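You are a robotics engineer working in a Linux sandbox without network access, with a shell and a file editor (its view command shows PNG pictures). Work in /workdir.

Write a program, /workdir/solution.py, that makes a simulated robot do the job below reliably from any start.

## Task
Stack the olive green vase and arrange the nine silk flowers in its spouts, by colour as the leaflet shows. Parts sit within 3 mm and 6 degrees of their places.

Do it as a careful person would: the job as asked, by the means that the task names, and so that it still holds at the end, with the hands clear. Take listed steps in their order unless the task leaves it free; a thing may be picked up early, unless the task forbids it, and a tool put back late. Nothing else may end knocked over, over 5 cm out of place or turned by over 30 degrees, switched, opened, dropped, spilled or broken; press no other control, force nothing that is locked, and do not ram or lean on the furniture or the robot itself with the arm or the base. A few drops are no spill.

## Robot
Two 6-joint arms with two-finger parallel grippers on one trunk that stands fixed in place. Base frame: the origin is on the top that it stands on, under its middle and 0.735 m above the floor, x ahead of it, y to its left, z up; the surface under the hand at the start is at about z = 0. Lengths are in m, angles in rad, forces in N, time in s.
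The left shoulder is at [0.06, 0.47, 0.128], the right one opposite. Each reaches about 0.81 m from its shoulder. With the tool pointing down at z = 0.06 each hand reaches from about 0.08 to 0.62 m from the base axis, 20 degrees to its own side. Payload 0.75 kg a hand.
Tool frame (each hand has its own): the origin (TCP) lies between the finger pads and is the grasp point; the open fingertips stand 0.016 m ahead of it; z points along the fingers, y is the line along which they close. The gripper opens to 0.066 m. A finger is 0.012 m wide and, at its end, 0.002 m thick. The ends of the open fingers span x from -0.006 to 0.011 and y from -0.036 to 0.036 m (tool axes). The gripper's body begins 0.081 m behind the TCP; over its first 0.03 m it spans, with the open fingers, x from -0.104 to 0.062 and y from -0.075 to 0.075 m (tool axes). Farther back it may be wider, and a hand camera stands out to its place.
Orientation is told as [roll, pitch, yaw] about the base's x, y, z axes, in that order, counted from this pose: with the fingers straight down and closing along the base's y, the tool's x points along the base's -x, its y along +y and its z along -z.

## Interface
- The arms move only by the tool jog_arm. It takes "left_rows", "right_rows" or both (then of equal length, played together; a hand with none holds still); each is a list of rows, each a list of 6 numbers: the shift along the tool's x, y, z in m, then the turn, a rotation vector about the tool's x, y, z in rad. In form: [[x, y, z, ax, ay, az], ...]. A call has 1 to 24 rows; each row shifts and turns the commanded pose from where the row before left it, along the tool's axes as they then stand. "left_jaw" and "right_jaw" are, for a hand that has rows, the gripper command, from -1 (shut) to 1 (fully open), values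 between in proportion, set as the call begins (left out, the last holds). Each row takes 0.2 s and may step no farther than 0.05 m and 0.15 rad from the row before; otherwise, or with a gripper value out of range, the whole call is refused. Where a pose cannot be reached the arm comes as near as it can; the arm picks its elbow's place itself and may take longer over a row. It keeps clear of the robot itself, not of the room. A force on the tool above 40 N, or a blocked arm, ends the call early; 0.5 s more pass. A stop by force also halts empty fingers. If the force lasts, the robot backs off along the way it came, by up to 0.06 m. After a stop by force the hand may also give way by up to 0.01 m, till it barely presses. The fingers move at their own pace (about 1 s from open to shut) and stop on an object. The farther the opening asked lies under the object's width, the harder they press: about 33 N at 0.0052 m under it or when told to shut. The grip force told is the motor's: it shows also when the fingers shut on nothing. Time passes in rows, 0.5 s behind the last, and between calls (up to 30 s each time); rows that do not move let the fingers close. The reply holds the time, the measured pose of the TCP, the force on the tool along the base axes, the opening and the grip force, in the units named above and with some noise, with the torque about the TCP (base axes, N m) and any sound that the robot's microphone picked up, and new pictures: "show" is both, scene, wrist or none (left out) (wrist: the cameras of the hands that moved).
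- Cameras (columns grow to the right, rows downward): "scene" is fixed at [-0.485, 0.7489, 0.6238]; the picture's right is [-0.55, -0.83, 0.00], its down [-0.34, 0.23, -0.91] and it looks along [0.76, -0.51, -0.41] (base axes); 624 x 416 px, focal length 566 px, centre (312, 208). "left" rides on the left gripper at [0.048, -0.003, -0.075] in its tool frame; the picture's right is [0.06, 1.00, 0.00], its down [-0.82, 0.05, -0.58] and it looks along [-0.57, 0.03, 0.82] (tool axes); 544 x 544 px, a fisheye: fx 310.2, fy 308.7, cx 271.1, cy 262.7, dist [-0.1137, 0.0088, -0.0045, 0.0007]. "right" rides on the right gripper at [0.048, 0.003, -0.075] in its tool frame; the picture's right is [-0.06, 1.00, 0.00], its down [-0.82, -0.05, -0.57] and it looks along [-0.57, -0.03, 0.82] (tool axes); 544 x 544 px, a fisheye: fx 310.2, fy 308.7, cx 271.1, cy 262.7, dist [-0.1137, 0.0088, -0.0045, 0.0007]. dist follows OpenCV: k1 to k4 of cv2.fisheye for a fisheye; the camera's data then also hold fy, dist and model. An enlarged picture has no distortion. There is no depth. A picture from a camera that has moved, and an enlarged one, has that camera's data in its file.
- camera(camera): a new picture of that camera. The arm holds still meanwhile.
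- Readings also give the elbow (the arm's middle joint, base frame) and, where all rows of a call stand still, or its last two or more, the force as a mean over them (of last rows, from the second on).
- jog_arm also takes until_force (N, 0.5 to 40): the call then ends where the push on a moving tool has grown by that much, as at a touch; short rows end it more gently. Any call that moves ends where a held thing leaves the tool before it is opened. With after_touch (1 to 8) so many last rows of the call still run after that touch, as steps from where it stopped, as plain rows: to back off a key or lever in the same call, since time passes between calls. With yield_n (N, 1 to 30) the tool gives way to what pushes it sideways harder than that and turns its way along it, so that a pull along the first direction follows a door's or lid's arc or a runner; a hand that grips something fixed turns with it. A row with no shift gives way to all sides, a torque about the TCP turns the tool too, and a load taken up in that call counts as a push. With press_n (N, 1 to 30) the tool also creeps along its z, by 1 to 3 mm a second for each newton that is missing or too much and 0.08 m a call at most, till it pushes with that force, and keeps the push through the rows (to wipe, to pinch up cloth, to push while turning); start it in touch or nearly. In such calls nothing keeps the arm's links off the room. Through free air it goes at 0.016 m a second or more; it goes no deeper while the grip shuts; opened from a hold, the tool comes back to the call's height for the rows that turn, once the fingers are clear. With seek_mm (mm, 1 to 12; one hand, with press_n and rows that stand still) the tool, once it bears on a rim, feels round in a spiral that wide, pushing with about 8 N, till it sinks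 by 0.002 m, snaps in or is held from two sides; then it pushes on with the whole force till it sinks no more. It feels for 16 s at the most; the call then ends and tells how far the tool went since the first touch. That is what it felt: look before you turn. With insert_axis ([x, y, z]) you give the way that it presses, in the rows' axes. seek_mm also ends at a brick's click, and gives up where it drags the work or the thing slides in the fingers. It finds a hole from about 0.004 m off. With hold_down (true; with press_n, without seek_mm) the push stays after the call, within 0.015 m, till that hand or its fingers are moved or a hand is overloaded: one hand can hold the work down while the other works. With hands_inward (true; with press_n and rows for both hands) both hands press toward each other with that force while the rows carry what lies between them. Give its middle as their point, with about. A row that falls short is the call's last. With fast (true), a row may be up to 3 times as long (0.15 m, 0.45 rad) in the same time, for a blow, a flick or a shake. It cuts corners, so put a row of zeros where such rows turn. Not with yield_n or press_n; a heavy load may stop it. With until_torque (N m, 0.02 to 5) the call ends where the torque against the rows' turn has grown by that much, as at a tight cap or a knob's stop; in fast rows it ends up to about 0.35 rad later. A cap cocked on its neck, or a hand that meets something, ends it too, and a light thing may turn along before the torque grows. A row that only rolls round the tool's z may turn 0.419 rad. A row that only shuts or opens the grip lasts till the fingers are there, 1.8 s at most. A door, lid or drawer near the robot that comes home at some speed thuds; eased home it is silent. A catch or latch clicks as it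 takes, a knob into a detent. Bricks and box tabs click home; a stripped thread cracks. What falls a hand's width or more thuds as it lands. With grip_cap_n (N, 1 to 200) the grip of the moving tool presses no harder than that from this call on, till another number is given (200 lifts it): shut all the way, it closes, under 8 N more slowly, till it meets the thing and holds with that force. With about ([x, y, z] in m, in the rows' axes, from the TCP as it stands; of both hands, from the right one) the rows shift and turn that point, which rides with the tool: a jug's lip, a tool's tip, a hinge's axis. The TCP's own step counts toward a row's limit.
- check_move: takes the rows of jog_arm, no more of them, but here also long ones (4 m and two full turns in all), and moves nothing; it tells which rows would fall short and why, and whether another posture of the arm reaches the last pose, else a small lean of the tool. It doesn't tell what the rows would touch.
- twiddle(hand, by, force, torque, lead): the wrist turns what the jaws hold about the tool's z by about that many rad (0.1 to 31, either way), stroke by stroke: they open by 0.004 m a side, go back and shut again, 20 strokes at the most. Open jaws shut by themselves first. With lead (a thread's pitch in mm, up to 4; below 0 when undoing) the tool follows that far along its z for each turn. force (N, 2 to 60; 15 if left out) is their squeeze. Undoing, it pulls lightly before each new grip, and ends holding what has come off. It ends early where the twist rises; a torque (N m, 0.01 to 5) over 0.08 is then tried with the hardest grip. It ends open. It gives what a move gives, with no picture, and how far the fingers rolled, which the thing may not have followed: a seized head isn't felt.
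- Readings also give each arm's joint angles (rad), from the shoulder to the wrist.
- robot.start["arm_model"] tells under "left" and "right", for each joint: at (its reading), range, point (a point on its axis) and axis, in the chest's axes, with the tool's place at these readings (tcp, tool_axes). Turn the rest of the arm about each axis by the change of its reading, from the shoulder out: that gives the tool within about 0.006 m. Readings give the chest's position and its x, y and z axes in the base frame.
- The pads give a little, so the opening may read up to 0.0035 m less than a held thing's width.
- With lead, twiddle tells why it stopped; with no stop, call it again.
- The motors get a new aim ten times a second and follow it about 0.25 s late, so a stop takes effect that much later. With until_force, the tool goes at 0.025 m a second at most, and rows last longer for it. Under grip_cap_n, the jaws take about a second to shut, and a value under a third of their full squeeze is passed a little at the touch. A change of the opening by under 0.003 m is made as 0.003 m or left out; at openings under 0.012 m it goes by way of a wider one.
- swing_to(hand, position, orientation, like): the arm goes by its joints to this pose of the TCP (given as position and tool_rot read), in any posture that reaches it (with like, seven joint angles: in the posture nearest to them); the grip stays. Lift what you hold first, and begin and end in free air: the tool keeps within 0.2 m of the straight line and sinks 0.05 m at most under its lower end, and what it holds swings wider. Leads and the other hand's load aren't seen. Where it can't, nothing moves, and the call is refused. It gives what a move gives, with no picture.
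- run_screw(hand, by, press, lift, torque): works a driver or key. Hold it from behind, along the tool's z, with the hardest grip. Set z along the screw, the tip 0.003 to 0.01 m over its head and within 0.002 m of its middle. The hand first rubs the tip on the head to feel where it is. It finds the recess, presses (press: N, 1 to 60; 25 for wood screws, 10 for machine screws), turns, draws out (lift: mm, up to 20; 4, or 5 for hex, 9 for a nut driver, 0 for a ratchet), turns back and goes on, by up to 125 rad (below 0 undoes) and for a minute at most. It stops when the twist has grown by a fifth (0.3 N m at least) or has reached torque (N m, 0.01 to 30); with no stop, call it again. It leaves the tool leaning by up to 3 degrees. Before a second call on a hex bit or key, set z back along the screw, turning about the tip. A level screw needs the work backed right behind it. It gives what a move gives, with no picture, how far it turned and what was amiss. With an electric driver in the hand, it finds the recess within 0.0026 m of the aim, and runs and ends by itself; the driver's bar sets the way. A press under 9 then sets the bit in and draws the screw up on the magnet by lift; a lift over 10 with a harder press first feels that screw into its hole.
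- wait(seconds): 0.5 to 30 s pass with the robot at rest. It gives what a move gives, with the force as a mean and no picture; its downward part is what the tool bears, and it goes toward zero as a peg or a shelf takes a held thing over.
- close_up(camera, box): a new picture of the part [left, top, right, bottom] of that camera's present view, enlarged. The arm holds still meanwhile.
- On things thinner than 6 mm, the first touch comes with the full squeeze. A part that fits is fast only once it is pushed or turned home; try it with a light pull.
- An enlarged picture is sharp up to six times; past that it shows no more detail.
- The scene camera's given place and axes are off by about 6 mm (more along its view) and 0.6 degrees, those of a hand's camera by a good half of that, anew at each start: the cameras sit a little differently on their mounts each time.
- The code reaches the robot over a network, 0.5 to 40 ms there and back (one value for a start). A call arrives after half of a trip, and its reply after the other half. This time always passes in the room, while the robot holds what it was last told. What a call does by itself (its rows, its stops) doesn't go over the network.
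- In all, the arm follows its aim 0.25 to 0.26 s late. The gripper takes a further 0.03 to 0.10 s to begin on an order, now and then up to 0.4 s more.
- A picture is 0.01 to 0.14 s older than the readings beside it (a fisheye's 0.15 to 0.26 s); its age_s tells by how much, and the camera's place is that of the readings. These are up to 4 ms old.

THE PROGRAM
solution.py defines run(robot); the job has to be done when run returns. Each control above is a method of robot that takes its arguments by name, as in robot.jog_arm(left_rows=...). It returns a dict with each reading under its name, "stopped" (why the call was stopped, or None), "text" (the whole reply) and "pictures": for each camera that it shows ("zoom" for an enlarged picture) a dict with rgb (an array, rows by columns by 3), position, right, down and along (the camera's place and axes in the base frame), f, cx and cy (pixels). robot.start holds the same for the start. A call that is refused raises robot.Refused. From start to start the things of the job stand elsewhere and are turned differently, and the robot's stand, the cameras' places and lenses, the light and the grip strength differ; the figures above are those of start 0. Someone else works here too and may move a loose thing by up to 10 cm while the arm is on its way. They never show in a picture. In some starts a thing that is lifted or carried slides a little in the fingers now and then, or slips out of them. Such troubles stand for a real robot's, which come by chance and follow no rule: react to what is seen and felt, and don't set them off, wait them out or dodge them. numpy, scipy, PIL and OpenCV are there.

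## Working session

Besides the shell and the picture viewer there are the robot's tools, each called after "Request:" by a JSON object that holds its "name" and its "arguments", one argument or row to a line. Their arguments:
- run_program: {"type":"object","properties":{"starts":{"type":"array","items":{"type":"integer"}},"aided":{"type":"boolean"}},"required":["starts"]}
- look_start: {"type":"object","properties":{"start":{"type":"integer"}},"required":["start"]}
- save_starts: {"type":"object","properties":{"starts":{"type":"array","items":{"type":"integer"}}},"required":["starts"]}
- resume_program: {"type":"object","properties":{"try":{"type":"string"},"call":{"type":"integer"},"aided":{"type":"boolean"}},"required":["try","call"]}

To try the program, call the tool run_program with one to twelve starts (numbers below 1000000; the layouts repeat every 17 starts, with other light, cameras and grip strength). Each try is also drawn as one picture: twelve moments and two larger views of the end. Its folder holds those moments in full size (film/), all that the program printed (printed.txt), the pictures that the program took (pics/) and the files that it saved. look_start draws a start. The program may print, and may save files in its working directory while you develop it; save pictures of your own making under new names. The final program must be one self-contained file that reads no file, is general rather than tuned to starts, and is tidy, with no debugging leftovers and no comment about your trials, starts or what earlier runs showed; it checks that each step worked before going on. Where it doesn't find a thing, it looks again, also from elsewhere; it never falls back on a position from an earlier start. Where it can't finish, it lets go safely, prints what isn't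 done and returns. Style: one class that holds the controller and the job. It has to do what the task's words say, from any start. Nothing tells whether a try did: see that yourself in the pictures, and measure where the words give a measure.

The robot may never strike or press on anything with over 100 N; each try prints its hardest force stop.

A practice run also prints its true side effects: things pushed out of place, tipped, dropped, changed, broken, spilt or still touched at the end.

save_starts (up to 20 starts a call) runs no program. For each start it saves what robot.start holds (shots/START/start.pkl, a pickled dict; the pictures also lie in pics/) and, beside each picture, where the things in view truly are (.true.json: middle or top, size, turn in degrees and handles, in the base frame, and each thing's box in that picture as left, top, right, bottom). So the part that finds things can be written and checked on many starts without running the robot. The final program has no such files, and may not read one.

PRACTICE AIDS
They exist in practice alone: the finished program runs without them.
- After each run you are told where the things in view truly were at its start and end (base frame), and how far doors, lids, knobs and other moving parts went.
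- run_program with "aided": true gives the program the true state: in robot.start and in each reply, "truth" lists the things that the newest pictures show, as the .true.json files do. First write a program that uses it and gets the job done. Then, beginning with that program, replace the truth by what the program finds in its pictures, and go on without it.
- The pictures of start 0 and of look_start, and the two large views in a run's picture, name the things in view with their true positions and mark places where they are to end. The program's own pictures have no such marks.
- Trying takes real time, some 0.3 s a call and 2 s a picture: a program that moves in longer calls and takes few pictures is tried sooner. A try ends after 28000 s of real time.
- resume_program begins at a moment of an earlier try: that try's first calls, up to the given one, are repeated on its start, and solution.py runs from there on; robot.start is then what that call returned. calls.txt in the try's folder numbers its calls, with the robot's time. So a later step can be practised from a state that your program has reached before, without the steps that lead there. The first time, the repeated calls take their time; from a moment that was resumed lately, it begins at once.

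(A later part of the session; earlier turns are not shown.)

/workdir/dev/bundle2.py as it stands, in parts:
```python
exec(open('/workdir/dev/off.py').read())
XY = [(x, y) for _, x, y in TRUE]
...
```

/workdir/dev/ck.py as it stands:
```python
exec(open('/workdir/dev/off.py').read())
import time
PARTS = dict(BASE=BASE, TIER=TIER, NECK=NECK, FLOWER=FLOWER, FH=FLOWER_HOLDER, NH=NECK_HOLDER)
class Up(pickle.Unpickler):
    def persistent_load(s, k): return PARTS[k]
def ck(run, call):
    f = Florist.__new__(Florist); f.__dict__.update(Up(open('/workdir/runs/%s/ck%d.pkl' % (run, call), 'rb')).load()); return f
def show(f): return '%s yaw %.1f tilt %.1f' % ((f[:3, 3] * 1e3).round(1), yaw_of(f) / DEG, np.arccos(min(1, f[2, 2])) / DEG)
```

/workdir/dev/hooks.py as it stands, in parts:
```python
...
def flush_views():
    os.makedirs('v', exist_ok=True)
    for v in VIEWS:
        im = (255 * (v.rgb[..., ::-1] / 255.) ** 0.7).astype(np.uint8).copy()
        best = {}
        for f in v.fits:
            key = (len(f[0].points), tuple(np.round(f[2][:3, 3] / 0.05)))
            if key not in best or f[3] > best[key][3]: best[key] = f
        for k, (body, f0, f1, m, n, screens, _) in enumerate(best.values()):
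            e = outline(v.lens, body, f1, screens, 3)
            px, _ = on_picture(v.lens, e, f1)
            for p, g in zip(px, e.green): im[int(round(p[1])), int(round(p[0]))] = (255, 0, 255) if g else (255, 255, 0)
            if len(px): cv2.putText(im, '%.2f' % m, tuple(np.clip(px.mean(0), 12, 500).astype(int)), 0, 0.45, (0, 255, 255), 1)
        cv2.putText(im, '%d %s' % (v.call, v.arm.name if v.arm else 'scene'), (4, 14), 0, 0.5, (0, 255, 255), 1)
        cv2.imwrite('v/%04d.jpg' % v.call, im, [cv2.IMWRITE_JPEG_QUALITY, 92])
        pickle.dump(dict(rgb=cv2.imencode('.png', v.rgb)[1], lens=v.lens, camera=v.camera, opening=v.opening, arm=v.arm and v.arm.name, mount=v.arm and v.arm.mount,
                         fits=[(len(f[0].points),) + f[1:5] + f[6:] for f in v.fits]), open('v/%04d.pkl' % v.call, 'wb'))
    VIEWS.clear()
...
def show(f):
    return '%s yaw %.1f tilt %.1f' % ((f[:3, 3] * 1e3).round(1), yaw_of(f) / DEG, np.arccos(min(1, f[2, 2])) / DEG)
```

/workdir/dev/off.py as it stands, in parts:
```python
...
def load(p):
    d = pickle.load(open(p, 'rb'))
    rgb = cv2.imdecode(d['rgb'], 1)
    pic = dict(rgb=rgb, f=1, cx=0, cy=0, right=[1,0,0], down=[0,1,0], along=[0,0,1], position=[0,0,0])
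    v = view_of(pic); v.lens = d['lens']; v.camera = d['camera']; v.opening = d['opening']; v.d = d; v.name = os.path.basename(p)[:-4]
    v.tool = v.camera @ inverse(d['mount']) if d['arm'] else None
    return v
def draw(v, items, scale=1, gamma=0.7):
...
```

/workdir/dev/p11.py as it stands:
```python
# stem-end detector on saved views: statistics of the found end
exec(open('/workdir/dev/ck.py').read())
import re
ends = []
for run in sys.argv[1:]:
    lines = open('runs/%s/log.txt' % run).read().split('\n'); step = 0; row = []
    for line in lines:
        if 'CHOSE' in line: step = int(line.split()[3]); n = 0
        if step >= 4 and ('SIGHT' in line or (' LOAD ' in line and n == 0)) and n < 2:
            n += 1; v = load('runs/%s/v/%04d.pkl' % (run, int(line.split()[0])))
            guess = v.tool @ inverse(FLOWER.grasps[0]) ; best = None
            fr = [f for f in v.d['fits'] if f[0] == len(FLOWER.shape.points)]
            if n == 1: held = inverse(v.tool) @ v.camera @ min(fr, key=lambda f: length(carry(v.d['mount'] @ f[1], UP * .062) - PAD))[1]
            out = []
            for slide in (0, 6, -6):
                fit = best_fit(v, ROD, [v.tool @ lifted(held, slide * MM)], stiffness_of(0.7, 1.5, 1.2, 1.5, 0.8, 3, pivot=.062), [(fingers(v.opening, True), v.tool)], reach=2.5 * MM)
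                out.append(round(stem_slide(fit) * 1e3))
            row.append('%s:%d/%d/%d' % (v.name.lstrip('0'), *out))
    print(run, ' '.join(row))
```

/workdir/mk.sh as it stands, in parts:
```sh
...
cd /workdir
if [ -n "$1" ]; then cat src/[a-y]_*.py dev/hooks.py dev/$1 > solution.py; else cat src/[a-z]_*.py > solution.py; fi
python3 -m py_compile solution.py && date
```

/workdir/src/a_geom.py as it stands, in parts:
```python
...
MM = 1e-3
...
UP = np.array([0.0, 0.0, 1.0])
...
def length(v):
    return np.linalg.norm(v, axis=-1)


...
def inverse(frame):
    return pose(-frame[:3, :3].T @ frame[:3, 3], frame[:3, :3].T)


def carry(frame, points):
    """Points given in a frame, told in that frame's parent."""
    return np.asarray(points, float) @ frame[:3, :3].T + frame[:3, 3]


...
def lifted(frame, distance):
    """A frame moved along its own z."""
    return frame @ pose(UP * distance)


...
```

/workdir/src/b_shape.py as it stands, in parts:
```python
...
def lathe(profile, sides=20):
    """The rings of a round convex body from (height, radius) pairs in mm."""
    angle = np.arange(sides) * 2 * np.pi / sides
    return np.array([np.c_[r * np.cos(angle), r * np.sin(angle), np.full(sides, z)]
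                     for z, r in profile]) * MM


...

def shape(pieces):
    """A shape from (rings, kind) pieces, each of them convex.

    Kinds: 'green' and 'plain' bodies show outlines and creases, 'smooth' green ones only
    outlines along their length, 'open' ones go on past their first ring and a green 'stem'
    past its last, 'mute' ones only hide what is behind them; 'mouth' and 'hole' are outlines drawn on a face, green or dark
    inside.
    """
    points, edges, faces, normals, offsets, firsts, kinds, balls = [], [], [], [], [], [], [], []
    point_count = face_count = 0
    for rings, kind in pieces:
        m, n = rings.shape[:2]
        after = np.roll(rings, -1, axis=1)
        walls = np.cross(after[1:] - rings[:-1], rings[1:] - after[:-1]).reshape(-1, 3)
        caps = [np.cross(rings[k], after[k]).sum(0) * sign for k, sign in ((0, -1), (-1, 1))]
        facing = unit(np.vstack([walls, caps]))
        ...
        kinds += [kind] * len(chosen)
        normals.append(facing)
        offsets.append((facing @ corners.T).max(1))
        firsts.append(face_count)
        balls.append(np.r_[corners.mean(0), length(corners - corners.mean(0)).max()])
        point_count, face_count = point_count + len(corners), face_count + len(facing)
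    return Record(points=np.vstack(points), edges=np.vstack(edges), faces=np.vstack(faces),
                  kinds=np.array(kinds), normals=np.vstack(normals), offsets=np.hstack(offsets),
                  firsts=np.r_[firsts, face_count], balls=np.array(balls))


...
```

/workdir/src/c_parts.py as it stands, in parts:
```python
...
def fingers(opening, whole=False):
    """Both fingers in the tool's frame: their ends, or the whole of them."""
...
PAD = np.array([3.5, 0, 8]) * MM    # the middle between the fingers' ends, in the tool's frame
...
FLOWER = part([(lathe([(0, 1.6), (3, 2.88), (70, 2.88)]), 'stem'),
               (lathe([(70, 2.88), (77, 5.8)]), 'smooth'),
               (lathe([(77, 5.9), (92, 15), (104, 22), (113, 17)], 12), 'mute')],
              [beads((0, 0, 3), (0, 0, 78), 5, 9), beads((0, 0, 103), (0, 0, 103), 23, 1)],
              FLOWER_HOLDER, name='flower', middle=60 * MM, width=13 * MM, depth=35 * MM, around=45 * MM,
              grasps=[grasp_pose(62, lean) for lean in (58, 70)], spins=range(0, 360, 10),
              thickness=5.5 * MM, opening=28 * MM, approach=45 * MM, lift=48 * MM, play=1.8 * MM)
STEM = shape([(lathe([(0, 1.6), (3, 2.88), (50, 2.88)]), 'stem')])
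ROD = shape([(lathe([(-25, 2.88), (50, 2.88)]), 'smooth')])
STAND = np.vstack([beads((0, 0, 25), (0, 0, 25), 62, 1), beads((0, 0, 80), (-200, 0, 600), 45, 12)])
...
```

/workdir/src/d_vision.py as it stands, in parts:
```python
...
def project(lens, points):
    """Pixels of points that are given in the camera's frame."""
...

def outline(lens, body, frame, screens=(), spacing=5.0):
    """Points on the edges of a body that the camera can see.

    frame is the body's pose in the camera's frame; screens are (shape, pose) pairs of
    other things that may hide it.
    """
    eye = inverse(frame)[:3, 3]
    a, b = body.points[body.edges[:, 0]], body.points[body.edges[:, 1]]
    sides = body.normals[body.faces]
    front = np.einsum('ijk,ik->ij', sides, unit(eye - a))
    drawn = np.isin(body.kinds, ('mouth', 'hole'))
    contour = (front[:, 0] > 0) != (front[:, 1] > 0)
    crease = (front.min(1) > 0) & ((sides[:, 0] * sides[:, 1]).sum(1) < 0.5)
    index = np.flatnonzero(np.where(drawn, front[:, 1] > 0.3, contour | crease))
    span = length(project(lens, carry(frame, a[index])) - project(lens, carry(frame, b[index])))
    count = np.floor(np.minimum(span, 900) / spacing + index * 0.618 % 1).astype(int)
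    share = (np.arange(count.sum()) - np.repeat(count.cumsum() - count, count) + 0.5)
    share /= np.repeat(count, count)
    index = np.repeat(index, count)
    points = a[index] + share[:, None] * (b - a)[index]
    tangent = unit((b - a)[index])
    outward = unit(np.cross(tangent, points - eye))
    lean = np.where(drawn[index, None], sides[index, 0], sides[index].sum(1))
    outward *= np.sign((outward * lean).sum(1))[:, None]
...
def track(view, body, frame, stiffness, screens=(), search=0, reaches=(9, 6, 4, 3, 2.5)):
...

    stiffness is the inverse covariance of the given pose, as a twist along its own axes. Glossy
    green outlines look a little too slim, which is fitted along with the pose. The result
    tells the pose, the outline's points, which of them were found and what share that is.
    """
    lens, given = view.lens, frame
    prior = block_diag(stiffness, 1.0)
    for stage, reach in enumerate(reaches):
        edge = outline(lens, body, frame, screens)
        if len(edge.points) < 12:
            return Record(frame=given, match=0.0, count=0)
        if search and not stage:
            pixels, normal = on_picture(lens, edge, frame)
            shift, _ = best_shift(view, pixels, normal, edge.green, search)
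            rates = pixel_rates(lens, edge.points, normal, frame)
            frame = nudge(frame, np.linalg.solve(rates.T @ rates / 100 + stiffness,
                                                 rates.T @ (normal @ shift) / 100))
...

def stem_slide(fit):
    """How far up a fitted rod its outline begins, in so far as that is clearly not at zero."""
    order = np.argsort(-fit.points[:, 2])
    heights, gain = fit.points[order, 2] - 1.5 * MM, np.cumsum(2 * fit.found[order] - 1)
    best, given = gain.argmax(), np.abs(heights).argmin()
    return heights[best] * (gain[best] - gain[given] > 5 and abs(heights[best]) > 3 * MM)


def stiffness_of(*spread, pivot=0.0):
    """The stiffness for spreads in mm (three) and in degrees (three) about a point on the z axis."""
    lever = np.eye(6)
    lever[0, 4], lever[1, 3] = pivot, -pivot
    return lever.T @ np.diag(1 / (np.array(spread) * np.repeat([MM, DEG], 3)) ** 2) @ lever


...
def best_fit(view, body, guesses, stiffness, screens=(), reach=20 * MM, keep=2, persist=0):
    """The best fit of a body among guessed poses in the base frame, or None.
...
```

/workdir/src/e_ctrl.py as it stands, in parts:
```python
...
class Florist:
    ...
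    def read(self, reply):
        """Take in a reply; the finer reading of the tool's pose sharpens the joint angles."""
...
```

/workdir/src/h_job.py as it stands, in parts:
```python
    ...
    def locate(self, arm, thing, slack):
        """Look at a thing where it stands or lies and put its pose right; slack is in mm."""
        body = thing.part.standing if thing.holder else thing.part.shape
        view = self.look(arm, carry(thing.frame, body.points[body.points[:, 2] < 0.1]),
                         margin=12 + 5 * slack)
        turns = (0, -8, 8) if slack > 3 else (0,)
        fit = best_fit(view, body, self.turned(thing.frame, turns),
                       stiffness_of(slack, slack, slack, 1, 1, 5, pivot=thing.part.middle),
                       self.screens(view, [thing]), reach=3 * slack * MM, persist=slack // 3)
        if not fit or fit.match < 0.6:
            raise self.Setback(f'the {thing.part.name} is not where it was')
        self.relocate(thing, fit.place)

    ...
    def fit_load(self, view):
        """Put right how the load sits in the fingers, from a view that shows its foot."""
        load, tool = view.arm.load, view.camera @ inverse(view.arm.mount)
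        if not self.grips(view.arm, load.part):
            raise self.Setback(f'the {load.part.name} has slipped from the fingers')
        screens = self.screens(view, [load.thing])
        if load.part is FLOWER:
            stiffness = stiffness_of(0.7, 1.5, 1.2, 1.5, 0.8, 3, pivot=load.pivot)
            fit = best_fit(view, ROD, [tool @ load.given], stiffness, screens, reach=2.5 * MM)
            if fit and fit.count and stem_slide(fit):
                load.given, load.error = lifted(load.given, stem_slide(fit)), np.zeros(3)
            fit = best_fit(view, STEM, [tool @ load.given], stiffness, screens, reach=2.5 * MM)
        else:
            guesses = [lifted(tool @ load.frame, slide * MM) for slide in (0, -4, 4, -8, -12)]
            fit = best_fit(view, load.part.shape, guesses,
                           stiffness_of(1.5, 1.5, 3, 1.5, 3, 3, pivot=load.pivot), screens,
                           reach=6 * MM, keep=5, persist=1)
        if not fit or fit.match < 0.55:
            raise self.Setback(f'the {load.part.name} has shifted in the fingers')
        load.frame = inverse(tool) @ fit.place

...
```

View /tmp/l.png

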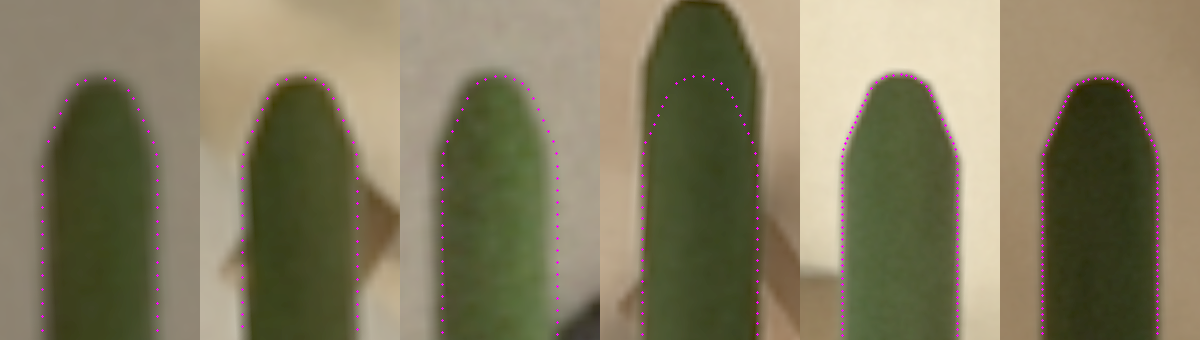

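```bash
cd /workdir && python3 - <<'EOF'
p='src/d_vision.py'; s=open(p).read()
a=s.index("def stem_slide(fit):"); b=s.index("def stiffness_of(")
s=s[:a]+'''def tip_match(fit):
    """The share of a fitted stem's tip that was found."""
    tip = fit.found[fit.points[:, 2] < 2.5 * MM] if fit and fit.count else ()
    return np.mean(tip) if len(tip) > 3 else 0.0


'''+s[b:]
s=s.replace("def outline(lens, body, frame, screens=(), spacing=5.0):","def outline(lens, body, frame, screens=()):")
s=s.replace("/ spacing + index","/ body.spacing + index")
open(p,'w').write(s)
p='src/b_shape.py'; s=open(p).read()
s=s.replace("def shape(pieces):","def shape(pieces, spacing=5.0):")
s=s.replace('''    """A shape from (rings, kind) pieces, each of them convex.

    Kinds: 'green' and 'plain' bodies show outlines and creases, 'smooth' green ones only
    outlines along their length, 'open' ones go on past their first ring and a green 'stem'
    past its last, 'mute' ones only hide what is behind them; 'mouth' and 'hole' are outlines drawn on a face, green or dark
    inside.
''','''    """A shape from convex (rings, kind) pieces; its outline is looked for every so many pixels.

    Kinds: 'green' and 'plain' bodies show outlines and creases, 'smooth' green ones only
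    outlines along their length, 'open' ones go on past their first ring and a green 'stem'
    past its last, 'mute' ones only hide what is behind them; 'mouth' and 'hole' are outlines
    drawn on a face, green or dark inside.
''')
s=s.replace("balls=np.array(balls))","balls=np.array(balls), spacing=spacing)")
open(p,'w').write(s)
p='src/c_parts.py'; s=open(p).read()
s=s.replace("""(50, 2.88)]), 'stem')])
ROD = shape([(lathe([(-25, 2.88), (50, 2.88)]), 'smooth')])""","""(50, 2.88)]), 'stem')], spacing=2.0)""")
open(p,'w').write(s)
p='src/h_job.py'; s=open(p).read()
a=s.index("        if load.part is FLOWER:\n            stiffness"); b=s.index("        else:\n            guesses = [lifted(tool @ load.frame")
s=s[:a]+'''        if load.part is FLOWER:
            fit, slide = find_tip(view, tool @ load.given, load.pivot, screens)
            if slide:
                load.given, load.error = inverse(tool) @ fit.place, np.zeros(3)
'''+s[b:]
open(p,'w').write(s)
s=open('src/d_vision.py').read()
s+='''

def find_tip(view, frame, pivot, screens):
    """The fit of a held stem, and how far along itself it had to be slid for its tip to show."""
    stiffness, fits = stiffness_of(0.7, 1.5, 1.2, 1.5, 0.8, 3, pivot=pivot), []
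    for slide in sorted(np.arange(-15, 22, 3) * MM, key=abs):
        fits.append(best_fit(view, STEM, [lifted(frame, slide)], stiffness, screens, reach=2.5 * MM))
        if tip_match(fits[-1]) > (0.75 if slide else 0.55):
            return fits[-1], slide
    return fits[0], 0.0
'''
open('src/d_vision.py','w').write(s)
for p in ('dev/off.py','dev/hooks.py'):
    s=open(p).read(); s=s.replace("screens, 3)","screens)"); open(p,'w').write(s)
p='dev/p11.py'; s=open(p).read()
a=s.index("                fit = best_fit"); b=s.index("            row.append")
s=s[:a]+"""                fit, sl = find_tip(v, v.tool @ lifted(held, slide * MM), .062, [(fingers(v.opening, True), v.tool)])
                out.append(round(sl * 1e3))
                if not slide: m = tip_match(fit)
"""+s[b:].replace("'%s:%d/%d/%d' % (v.name.lstrip('0'), *out)","'%.1f:%d/%d/%d' % (m, *out)")
open(p,'w').write(s)
EOF
python3 dev/p11.py 025_start21 025_start3 023_start27 023_start28 023_start24
```

```text
025_start21 1.0:0/-6/6 1.0:0/-6/6 1.0:0/-6/6 1.0:0/-6/6 1.0:0/-6/6 1.0:0/-6/6 1.0:0/-3/6 0.9:-9/-15/-3 1.0:0/-3/6 1.0:0/-3/6 1.0:0/-6/6 1.0:0/-6/6 1.0:0/-6/6 1.0:0/-6/6
025_start3 1.0:0/-3/6 1.0:0/-3/6 1.0:0/-3/6 1.0:0/-3/6 1.0:0/-3/6 1.0:0/-3/6 1.0:0/-6/6 1.0:0/-6/6 1.0:0/-3/6 1.0:0/0/6 1.0:0/-6/6 1.0:0/-6/6 1.0:0/-6/6 0.9:0/-6/6 1.0:0/-6/6 1.0:0/-6/6 1.0:0/-6/6 0.9:0/-6/6
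023_start27 1.0:0/-6/6 1.0:0/-6/6 1.0:0/-6/6 1.0:0/-6/6 1.0:0/-6/6 0.6:0/0/0 1.0:0/-6/6 1.0:0/-6/6 1.0:0/-6/6 1.0:0/-6/6 1.0:0/-3/6 1.0:0/0/6 1.0:0/-6/6 0.9:0/-6/6 1.0:0/-6/3 1.0:0/-6/6 1.0:0/-3/6 1.0:0/-3/6
023_start28 1.0:0/-6/6 1.0:0/-6/6 1.0:3/-3/9 1.0:3/-3/9 1.0:0/-6/6 1.0:0/-6/6 1.0:0/-6/6 1.0:0/-6/6 1.0:0/-6/6 1.0:3/-3/9 1.0:0/-6/6 1.0:0/-6/6 1.0:0/-6/6 0.6:0/0/0 1.0:0/-3/6 1.0:3/-3/9 1.0:0/-6/3 1.0:0/-6/6
023_start24 1.0:0/-6/6 1.0:0/-6/6 1.0:0/-3/6 1.0:0/-3/6 1.0:0/-3/6 1.0:0/-6/6 1.0:0/-3/6 1.0:0/-6/6 1.0:0/-3/6 1.0:0/-6/6 1.0:0/-3/6 1.0:0/-6/6 1.0:0/-6/6 1.0:0/-3/6 1.0:0/-3/6 1.0:0/-3/6 1.0:0/-6/6 1.0:0/-6/6
```

```bash
cd /workdir && cat > dev/p12.py <<'EOF'
exec(open('/workdir/dev/ck.py').read())
ims = []
for run, n0, n in [('025_start21', 333, 335)]:
    v = load('runs/%s/v/%04d.pkl' % (run, n0)); fr = [f for f in v.d['fits'] if f[0] == len(FLOWER.shape.points)]
    held = inverse(v.tool) @ v.camera @ min(fr, key=lambda f: length(carry(v.d['mount'] @ f[1], UP * .062) - PAD))[1]
    v = load('runs/%s/v/%04d.pkl' % (run, n))
    for slide in (3, 0, -3, -6, -9, -12):
        fit = best_fit(v, STEM, [v.tool @ lifted(held, slide * MM)], stiffness_of(0.7, 1.5, 1.2, 1.5, 0.8, 3, pivot=.062), [(fingers(v.opening, True), v.tool)], reach=2.5 * MM)
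        print(slide, tip_match(fit), fit.match, (fit.points[:, 2] < 2.5 * MM).sum())
        im = draw(v, [], 4); px = project(v.lens, carry(fit.frame, fit.points))
        for p, ok in zip(px * 4 + 1.5, fit.found): cv2.circle(im, tuple(np.round(p).astype(int)), 1, (255, 0, 255) if ok else (0, 255, 255), -1)
        c = (project(v.lens, carry(inverse(v.camera) @ v.tool @ held, UP * 0.0)) * 4).astype(int)
        ims.append(im[c[1] - 180:c[1] + 180, c[0] - 80:c[0] + 80])
cv2.imwrite('/tmp/l.png', np.hstack(ims))
EOF
python3 dev/p12.py
```

```text
3 0.35714285714285715 0.8682634730538922 14
0 0.5 0.9041916167664671 14
-3 0.5714285714285714 0.893491124260355 14
-6 0.14285714285714285 0.8520710059171598 14
-9 0.8571428571428571 0.8511904761904762 14
-12 0.0 0.7176470588235294 14
```

View /tmp/l.png

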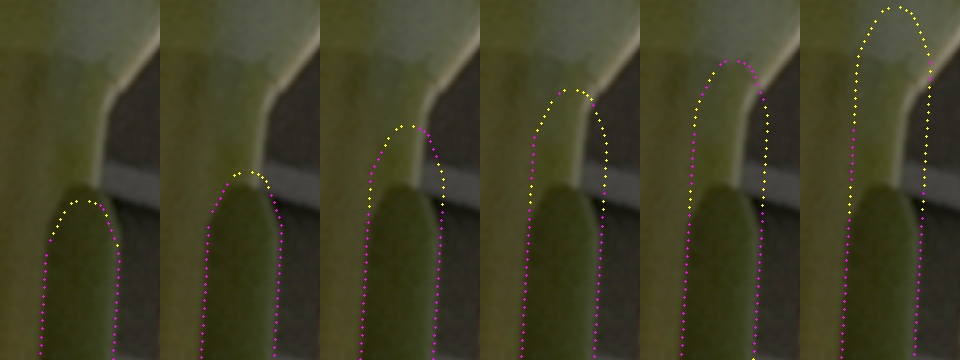

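```bash
cd /workdir && ls && wc -l src/*.py dev/*.py && cat mk.sh
```

```text
__pycache__
dev
mk.sh
mont.py
pics
runs
shots
solution.py
src
start0
    76 src/a_geom.py
    81 src/b_shape.py
   188 src/c_parts.py
   333 src/d_vision.py
   278 src/e_ctrl.py
   195 src/f_see.py
   104 src/g_plan.py
   201 src/h_job.py
    80 dev/base.py
    76 dev/bundle.py
    38 dev/bundle2.py
     8 dev/ck.py
    72 dev/dims.py
    26 dev/e1.py
    21 dev/e2.py
    34 dev/e3.py
    18 dev/e4.py
   116 dev/hooks.py
    21 dev/off.py
    28 dev/p1.py
    14 dev/p10.py
    20 dev/p11.py
    14 dev/p12.py
    16 dev/p13.py
     8 dev/p2.py
    10 dev/p3.py
    20 dev/p4.py
    23 dev/p5.py
    28 dev/p6.py
     6 dev/p7.py
    21 dev/p8.py
    10 dev/p9.py
    17 dev/plot.py
     9 dev/t1.py
    24 dev/t2.py
    30 dev/t3.py
    20 dev/t4.py
    19 dev/t5.py
  2303 total
#!/bin/bash
# mk.sh [dev tail]: builds solution.py
cd /workdir
if [ -n "$1" ]; then cat src/[a-y]_*.py dev/hooks.py dev/$1 > solution.py; else cat src/[a-z]_*.py > solution.py; fi
python3 -m py_compile solution.py && date
```

```bash
cd /workdir && cat src/a_geom.py src/b_shape.py src/c_parts.py
```

```text
from types import SimpleNamespace as Record

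import cv2
import numpy as np
from scipy.linalg import block_diag
from scipy.optimize import least_squares, linear_sum_assignment
from scipy.spatial.transform import Rotation

MM = 1e-3
DEG = np.pi / 180
UP = np.array([0.0, 0.0, 1.0])


# ---------------------------------------------------------------- rigid motions

def unit(v):
    v = np.asarray(v, float)
    return v / (np.linalg.norm(v, axis=-1, keepdims=True) + 1e-15)


def length(v):
    return np.linalg.norm(v, axis=-1)


def turn(vector):
    """The rotation matrix of a rotation vector."""
    return cv2.Rodrigues(np.asarray(vector, float))[0]


def turn_vector(matrix):
    return Rotation.from_matrix(matrix).as_rotvec()


def pose(position=(0, 0, 0), axes=np.eye(3)):
    out = np.eye(4)
    out[:3, :3], out[:3, 3] = axes, position
    return out


def inverse(frame):
    return pose(-frame[:3, :3].T @ frame[:3, 3], frame[:3, :3].T)


def carry(frame, points):
    """Points given in a frame, told in that frame's parent."""
    return np.asarray(points, float) @ frame[:3, :3].T + frame[:3, 3]


def axes_along(z, x_hint):
    z = unit(z)
    x = unit(np.asarray(x_hint, float) - z * np.dot(x_hint, z))
    return np.stack([x, np.cross(z, x), z], axis=1)


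def nudge(frame, twist):
    """A frame shifted and turned along its own axes."""
    return frame @ pose(twist[:3], turn(twist[3:]))


def twist_between(start, end):
    step = inverse(start) @ end
    return np.r_[step[:3, 3], turn_vector(step[:3, :3])]


def shifted(frame, shift):
    return pose(frame[:3, 3] + shift, frame[:3, :3])


def lifted(frame, distance):
    """A frame moved along its own z."""
    return frame @ pose(UP * distance)


def spun(frame, degrees):
    """A frame turned about its own z."""
    return frame @ pose(axes=turn(UP * degrees * DEG))


# ---------------------------------------------------------------- shapes of the parts

def lathe(profile, sides=20):
    """The rings of a round convex body from (height, radius) pairs in mm."""
    angle = np.arange(sides) * 2 * np.pi / sides
    return np.array([np.c_[r * np.cos(angle), r * np.sin(angle), np.full(sides, z)]
                     for z, r in profile]) * MM


def block(half, low, high, round_by=0.0):
    """The rings of a square block with rounded edges, in mm."""
    signs = np.array([[1, 1], [-1, 1], [-1, -1], [1, -1]], float)
    if not round_by:
        return np.array([np.c_[signs * half, np.full(4, z)] for z in (low, high)]) * MM
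    angle = (np.arange(4)[:, None] * 90 + np.array([0, 30, 60, 90])).ravel() * DEG
    corners = np.repeat(signs, 4, axis=0) * (half - round_by)
    rings = []
    for lift in np.array([-80, -55, -28, -0.01, 0.01, 28, 55, 80]) * DEG:
        z = (high - round_by if lift > 0 else low + round_by) + round_by * np.sin(lift)
        reach = round_by * np.cos(lift) * np.c_[np.cos(angle), np.sin(angle)]
        rings.append(np.c_[corners + reach, np.full(16, z)])
    return np.array(rings) * MM


def shape(pieces, spacing=5.0):
    """A shape from convex (rings, kind) pieces; its outline is looked for every so many pixels.

    Kinds: 'green' and 'plain' bodies show outlines and creases, 'smooth' green ones only
    outlines along their length, 'open' ones go on past their first ring and a green 'stem'
    past its last, 'mute' ones only hide what is behind them; 'mouth' and 'hole' are outlines
    drawn on a face, green or dark inside.
    """
    points, edges, faces, normals, offsets, firsts, kinds, balls = [], [], [], [], [], [], [], []
    point_count = face_count = 0
    for rings, kind in pieces:
        m, n = rings.shape[:2]
        after = np.roll(rings, -1, axis=1)
        walls = np.cross(after[1:] - rings[:-1], rings[1:] - after[:-1]).reshape(-1, 3)
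        caps = [np.cross(rings[k], after[k]).sum(0) * sign for k, sign in ((0, -1), (-1, 1))]
        facing = unit(np.vstack([walls, caps]))
        corners = rings.reshape(-1, 3)
        i, j = np.divmod(np.arange(m * n), n)
        below = np.where(i == 0, len(walls), (i - 1) * n + j)
        above = np.where(i == m - 1, len(walls) + 1, i * n + j)
        around = np.c_[i * n + j, i * n + (j + 1) % n, below, above]
        along = np.c_[i * n + j, (i + 1) * n + j, i * n + (j - 1) % n, i * n + j][:-n]
        chosen = {'mute': around[:0], 'smooth': along, 'mouth': around[-n:],
                  'hole': around[-n:], 'open': np.vstack([around[n:], along]),
                  'stem': np.vstack([around[:-n], along])}.get(kind, np.vstack([around, along]))
        points.append(corners)
        edges.append(chosen[:, :2] + point_count)
        faces.append(chosen[:, 2:] + face_count)
        kinds += [kind] * len(chosen)
        normals.append(facing)
        offsets.append((facing @ corners.T).max(1))
        firsts.append(face_count)
        balls.append(np.r_[corners.mean(0), length(corners - corners.mean(0)).max()])
        point_count, face_count = point_count + len(corners), face_count + len(facing)
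    return Record(points=np.vstack(points), edges=np.vstack(edges), faces=np.vstack(faces),
                  kinds=np.array(kinds), normals=np.vstack(normals), offsets=np.hstack(offsets),
                  firsts=np.r_[firsts, face_count], balls=np.array(balls), spacing=spacing)


def crosses(body, eye, ends):
    """For each end, whether the straight way to it from the eye passes through the body."""
    hit = np.zeros(len(ends), bool)
    way = ends - eye
    span = (way * way).sum(1) + 1e-12
    for k, ball in enumerate(body.balls):
        nearest = np.clip(way @ (ball[:3] - eye) / span, 0, 1)
        near = np.flatnonzero(~hit & (length(eye + nearest[:, None] * way - ball[:3]) < ball[3]))
        if len(near):
            part = slice(body.firsts[k], body.firsts[k + 1])
            rate = way[near] @ body.normals[part].T
            at = (body.offsets[part] - body.normals[part] @ eye) / np.where(rate == 0, 1e-15, rate)
            enter = np.where(rate < 0, at, 0).max(1)
            leave = np.where(rate >= 0, at, 1).min(1)
            hit[near] = np.maximum(enter, 0) < np.minimum(leave, 1)
    return hit


def spout_frames(reach, height, lean):
    """The four mouths of a part, with z pointing out of each; mm and degrees."""
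    outs = [turn(UP * (45 + 90 * k) * DEG)[:, 0] for k in range(4)]
    return [pose((out * reach + UP * height) * MM,
                 axes_along(out * np.sin(lean * DEG) + UP * np.cos(lean * DEG), out))
            for out in outs]


def spout(mouth, size):
    pieces = [([(-size, 8.0), (-10, 6.8)], 'smooth'), ([(-10, 6.8), (-1.2, 8.6)], 'smooth'),
              ([(-1.2, 9.3), (-0.1, 9.3)], 'mute'), ([(-0.1, 7.35), (0, 7.35)], 'mouth')]
    return [(carry(mouth, lathe(profile)), kind) for profile, kind in pieces]


def placed(frame, pieces):
    return [(carry(frame, rings), kind) for rings, kind in pieces]


def beads(start, end, radius, count):
    """A row of balls (x, y, z, radius) that stands in for a thing when clearance is checked."""
    return np.c_[np.linspace(start, end, count), np.full(count, radius)] * MM


def spout_beads(mouths):
    return np.vstack([beads(m[:3, 3] / MM - 2 * m[:3, 2], m[:3, 3] / MM - 42 * m[:3, 2], 10, 5)
                      for m in mouths])


def part(pieces, balls, holder=None, **facts):
    """A kind of thing; 'standing' is its shape as it is laid out, in its holder if it has one."""
    return Record(pieces=pieces, shape=shape(pieces), balls=np.vstack(balls), holder=holder,
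                  standing=shape(pieces + (holder.pieces if holder else [])), **facts)


def balls_at(frame, kind):
    return np.c_[carry(frame, kind.balls[:, :3]), kind.balls[:, 3]]


def grasp_pose(height, lean):
    """The tool's pose in a part's frame, the pads on its axis and the camera on its foot's side."""
    axes = axes_along([np.sin(lean * DEG), 0, -np.cos(lean * DEG)], -UP)
    return pose(UP * height * MM - axes @ PAD, axes)


def fingers(opening, whole=False):
    """Both fingers in the tool's frame: their ends, or the whole of them."""
    root = (-56, -26.6, 22.7, 7.2, 36.8) if whole else (-20, -13.8, 16.05, 3.57, 18.5)
    pieces = []
    for side in (1, -1):
        rings = np.array([[[x1, y1, z], [x0, y1, z], [x0, y0, z], [x1, y0, z]]
                          for z, x0, x1, y0, y1 in (root, (16, -1.0, 9.4, -0.09, 0.2))]) * MM
        rings[..., 1] = side * (rings[..., 1] + opening / 2)
        pieces.append((rings[:, ::side], 'open'))
    return shape(pieces)


def hand_beads(opening):
    """Balls that cover the fingers, the rail, both camera brackets and the wrist."""
    half = opening / MM / 2
    rows = [beads((0, -62, -92), (0, 62, -92), 27, 6), beads((54, 0, -88), (54, 0, -88), 20, 1),
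            beads((-90, 0, -112), (-50, 0, -122), 29, 2), beads((0, 0, -125), (0, 0, -205), 38, 3)]
    for side in (1, -1):
        for z, x0, x1, y, radius, count in ((12, 3.5, 3.5, 1.5, 5.5, 1), (3, -1, 7, 4, 5.5, 2),
                                            (-8, -4, 8, 7, 7, 2), (-22, -7, 9, 11, 10, 2),
                                            (-40, -13, 14, 15, 14, 2), (-60, -14, 16, 17, 17, 2)):
            rows.append(beads((x0, side * (half + y), z), (x1, side * (half + y), z), radius, count))
    return np.vstack(rows)


BOARD_TOP = 10 * MM
HEAD_HEIGHT = 105 * MM
STEM_SAG = 4 * DEG                  # how far a stem leans over in a slanted spout
PAD = np.array([3.5, 0, 8]) * MM    # the middle between the fingers' ends, in the tool's frame
BASE_MOUTHS = spout_frames(79.5, 93.5, 36.0)
TIER_MOUTHS = spout_frames(44.65, 90.9, 24.3)
NECK_MOUTH = pose(UP * 74 * MM)
BASE_SOCKET = pose(UP * 71.7 * MM)
TIER_SOCKET = pose(UP * 71.5 * MM)

FLOWER_HOLDER = part([(block(12.8, 0, 30), 'plain')], [beads((0, 0, 8), (0, 0, 19), 18, 2)])
NECK_HOLDER = part([(block(18.85, 0, 16), 'plain')], [beads((0, 0, 0), (0, 0, 0), 26, 1)])
BASE = part([(block(53.85, 0, 14, 3.2), 'green'), (block(44.95, 13.8, 55.25, 5), 'green'),
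             (block(46.1, 24.75, 26.55, 0.85), 'plain'), (block(25.55, 53, 71.7), 'green'),
             (block(17.25, 71.7, 71.75), 'hole')] + sum((spout(m, 55) for m in BASE_MOUTHS), []),
            [beads((x, -33, z), (x, 33, z), 25, 3) for x in (-33, 0, 33) for z in (10, 38)]
            + [beads((0, 0, 45), (0, 0, 45), 36, 1), spout_beads(BASE_MOUTHS)],
            name='vase base', middle=50 * MM, width=70 * MM)
TIER = part([(block(16.6, 0, 15), 'green'), (block(25.45, 14, 51.65, 3.25), 'green'),
             (block(25.95, 22.4, 24.2, 0.85), 'plain'),
             (lathe([(50, 15.5), (71.5, 15.5)], 28), 'green'),
             (lathe([(71.5, 10.4), (71.55, 10.4)], 28), 'hole')]
            + sum((spout(m, 50) for m in TIER_MOUTHS), []),
            [beads((x, -12, z), (x, 12, z), 18, 2) for x in (-12, 12) for z in (17, 40)]
            + [beads((0, 0, 60), (0, 0, 60), 18, 1), spout_beads(TIER_MOUTHS)],
            name='vase tier', middle=50 * MM, width=35 * MM, depth=14 * MM, around=85 * MM,
            grasps=[grasp_pose(63, lean) for lean in (6, 10)], spins=range(0, 360, 90),
            thickness=31 * MM, opening=42 * MM, approach=55 * MM, lift=30 * MM, play=0.8 * MM)
NECK = part([(lathe([(15.1, 16.27), (27.8, 16.27), (38.6, 7.6)], 28), 'green'),
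             (lathe([(0, 9.6), (15.3, 9.6)], 28), 'green')] + spout(NECK_MOUTH, 42),
            [beads((0, 0, 10), (0, 0, 23), 17, 2), spout_beads([NECK_MOUTH])], NECK_HOLDER,
            name='vase neck', middle=35 * MM, width=18 * MM, depth=15.1 * MM, around=55 * MM,
            grasps=[grasp_pose(58, lean) for lean in (8, 14)], spins=range(0, 360, 15),
            thickness=14 * MM, opening=40 * MM, approach=45 * MM, lift=35 * MM, play=0.8 * MM)
FLOWER = part([(lathe([(0, 1.6), (3, 2.88), (70, 2.88)]), 'stem'),
               (lathe([(70, 2.88), (77, 5.8)]), 'smooth'),
               (lathe([(77, 5.9), (92, 15), (104, 22), (113, 17)], 12), 'mute')],
              [beads((0, 0, 3), (0, 0, 78), 5, 9), beads((0, 0, 103), (0, 0, 103), 23, 1)],
              FLOWER_HOLDER, name='flower', middle=60 * MM, width=13 * MM, depth=35 * MM, around=45 * MM,
              grasps=[grasp_pose(62, lean) for lean in (58, 70)], spins=range(0, 360, 10),
              thickness=5.5 * MM, opening=28 * MM, approach=45 * MM, lift=48 * MM, play=1.8 * MM)
STEM = shape([(lathe([(0, 1.6), (3, 2.88), (50, 2.88)]), 'stem')], spacing=2.0)
STAND = np.vstack([beads((0, 0, 25), (0, 0, 25), 62, 1), beads((0, 0, 80), (-200, 0, 600), 45, 12)])


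# ---------------------------------------------------------------- arm kinematics

def chain_of(start, name):
    """An arm's axes, joint places and tool pose with all six joints at zero."""
    model = start['arm_model'][name]
    real = [k for k, (low, high) in enumerate(model['range']) if high > low]
    chest = pose(start['chest position'], np.array(start['chest axes']).T)
    tool = pose(model['tcp'], Rotation.from_matrix(np.array(model['tool_axes']).T).as_matrix())
    chain = Record(real=real, limits=np.array(model['range'])[real], tool=chest @ tool,
                   axes=unit(np.array(model['axis'])[real] @ chest[:3, :3].T),
                   points=carry(chest, np.array(model['point'])[real]))
    links = link_frames(chain, -np.array(model['at'])[real])
    chain.axes = np.einsum('kij,kj->ki', links[:, :3, :3], chain.axes)
    chain.points = np.array([carry(link, point) for link, point in zip(links, chain.points)])
    chain.tool = links[5] @ chain.tool
    return chain


def link_frames(chain, angles):
    """How each link is moved from its zero place; angles may be a stack of postures."""
    angles = np.asarray(angles, float)
    out = np.zeros(angles.shape + (4, 4))
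    spin = Rotation.from_rotvec((angles[..., None] * chain.axes).reshape(-1, 3)).as_matrix()
    out[..., :3, :3] = spin.reshape(angles.shape + (3, 3))
    out[..., :3, 3] = chain.points - np.einsum('...kij,kj->...ki', out[..., :3, :3], chain.points)
    out[..., 3, 3] = 1
    for k in range(1, 6):
        out[..., k, :, :] = out[..., k - 1, :, :] @ out[..., k, :, :]
    return out


def tool_at(chain, angles):
    return link_frames(chain, angles)[..., 5, :, :] @ chain.tool


def jacobian(chain, angles, point):
    """Rates of a point that rides with the tool, and of the tool's turn, in base axes."""
    links = link_frames(chain, angles)
    axes = np.einsum('kij,kj->ki', links[:, :3, :3], chain.axes)
    places = np.einsum('kij,kj->ki', links[:, :3, :3], chain.points) + links[:, :3, 3]
    return np.vstack([np.cross(axes, point - places).T, axes.T])


def angle_about(axis, start, end):
    start, end = start - axis * (axis @ start), end - axis * (axis @ end)
    return np.arctan2(axis @ np.cross(start, end), start @ end)


def wrapped(angle):
    return (angle + np.pi) % (2 * np.pi) - np.pi


def solve_arm(chain, tool):
    """The elbow-up posture with a bent-down wrist that gives a tool pose, or None."""
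    shoulder, elbow, wrist = chain.points[[1, 2, 4]]
    axes = chain.axes
    move = tool @ inverse(chain.tool)
    target = carry(move, wrist) - shoulder
    upper, fore = elbow - shoulder, wrist - elbow
    cosine = (target @ target - upper @ upper - fore @ fore) / (2 * length(upper) * length(fore))
    if abs(cosine) > 1:
        return None
    bent = wrapped(np.arccos(cosine) - angle_about(axes[2], upper, fore))
    swing = angle_about(axes[0], np.cross(axes[1], UP), target)
    lean = angle_about(axes[1], upper + turn(axes[2] * bent) @ fore,
                       turn(-axes[0] * swing) @ target)
    rest = (turn(axes[0] * swing) @ turn(axes[1] * lean) @ turn(axes[2] * bent)).T @ move[:3, :3]
    last = rest @ axes[5]
    roll = angle_about(axes[3], np.cross(axes[4], axes[3]), last)
    pitch = angle_about(axes[4], axes[5], turn(-axes[3] * roll) @ last)
    rest = (turn(axes[3] * roll) @ turn(axes[4] * pitch)).T @ rest
    return np.array([swing, lean, bent, roll, pitch, angle_about(axes[5], axes[4], rest @ axes[4])])
```

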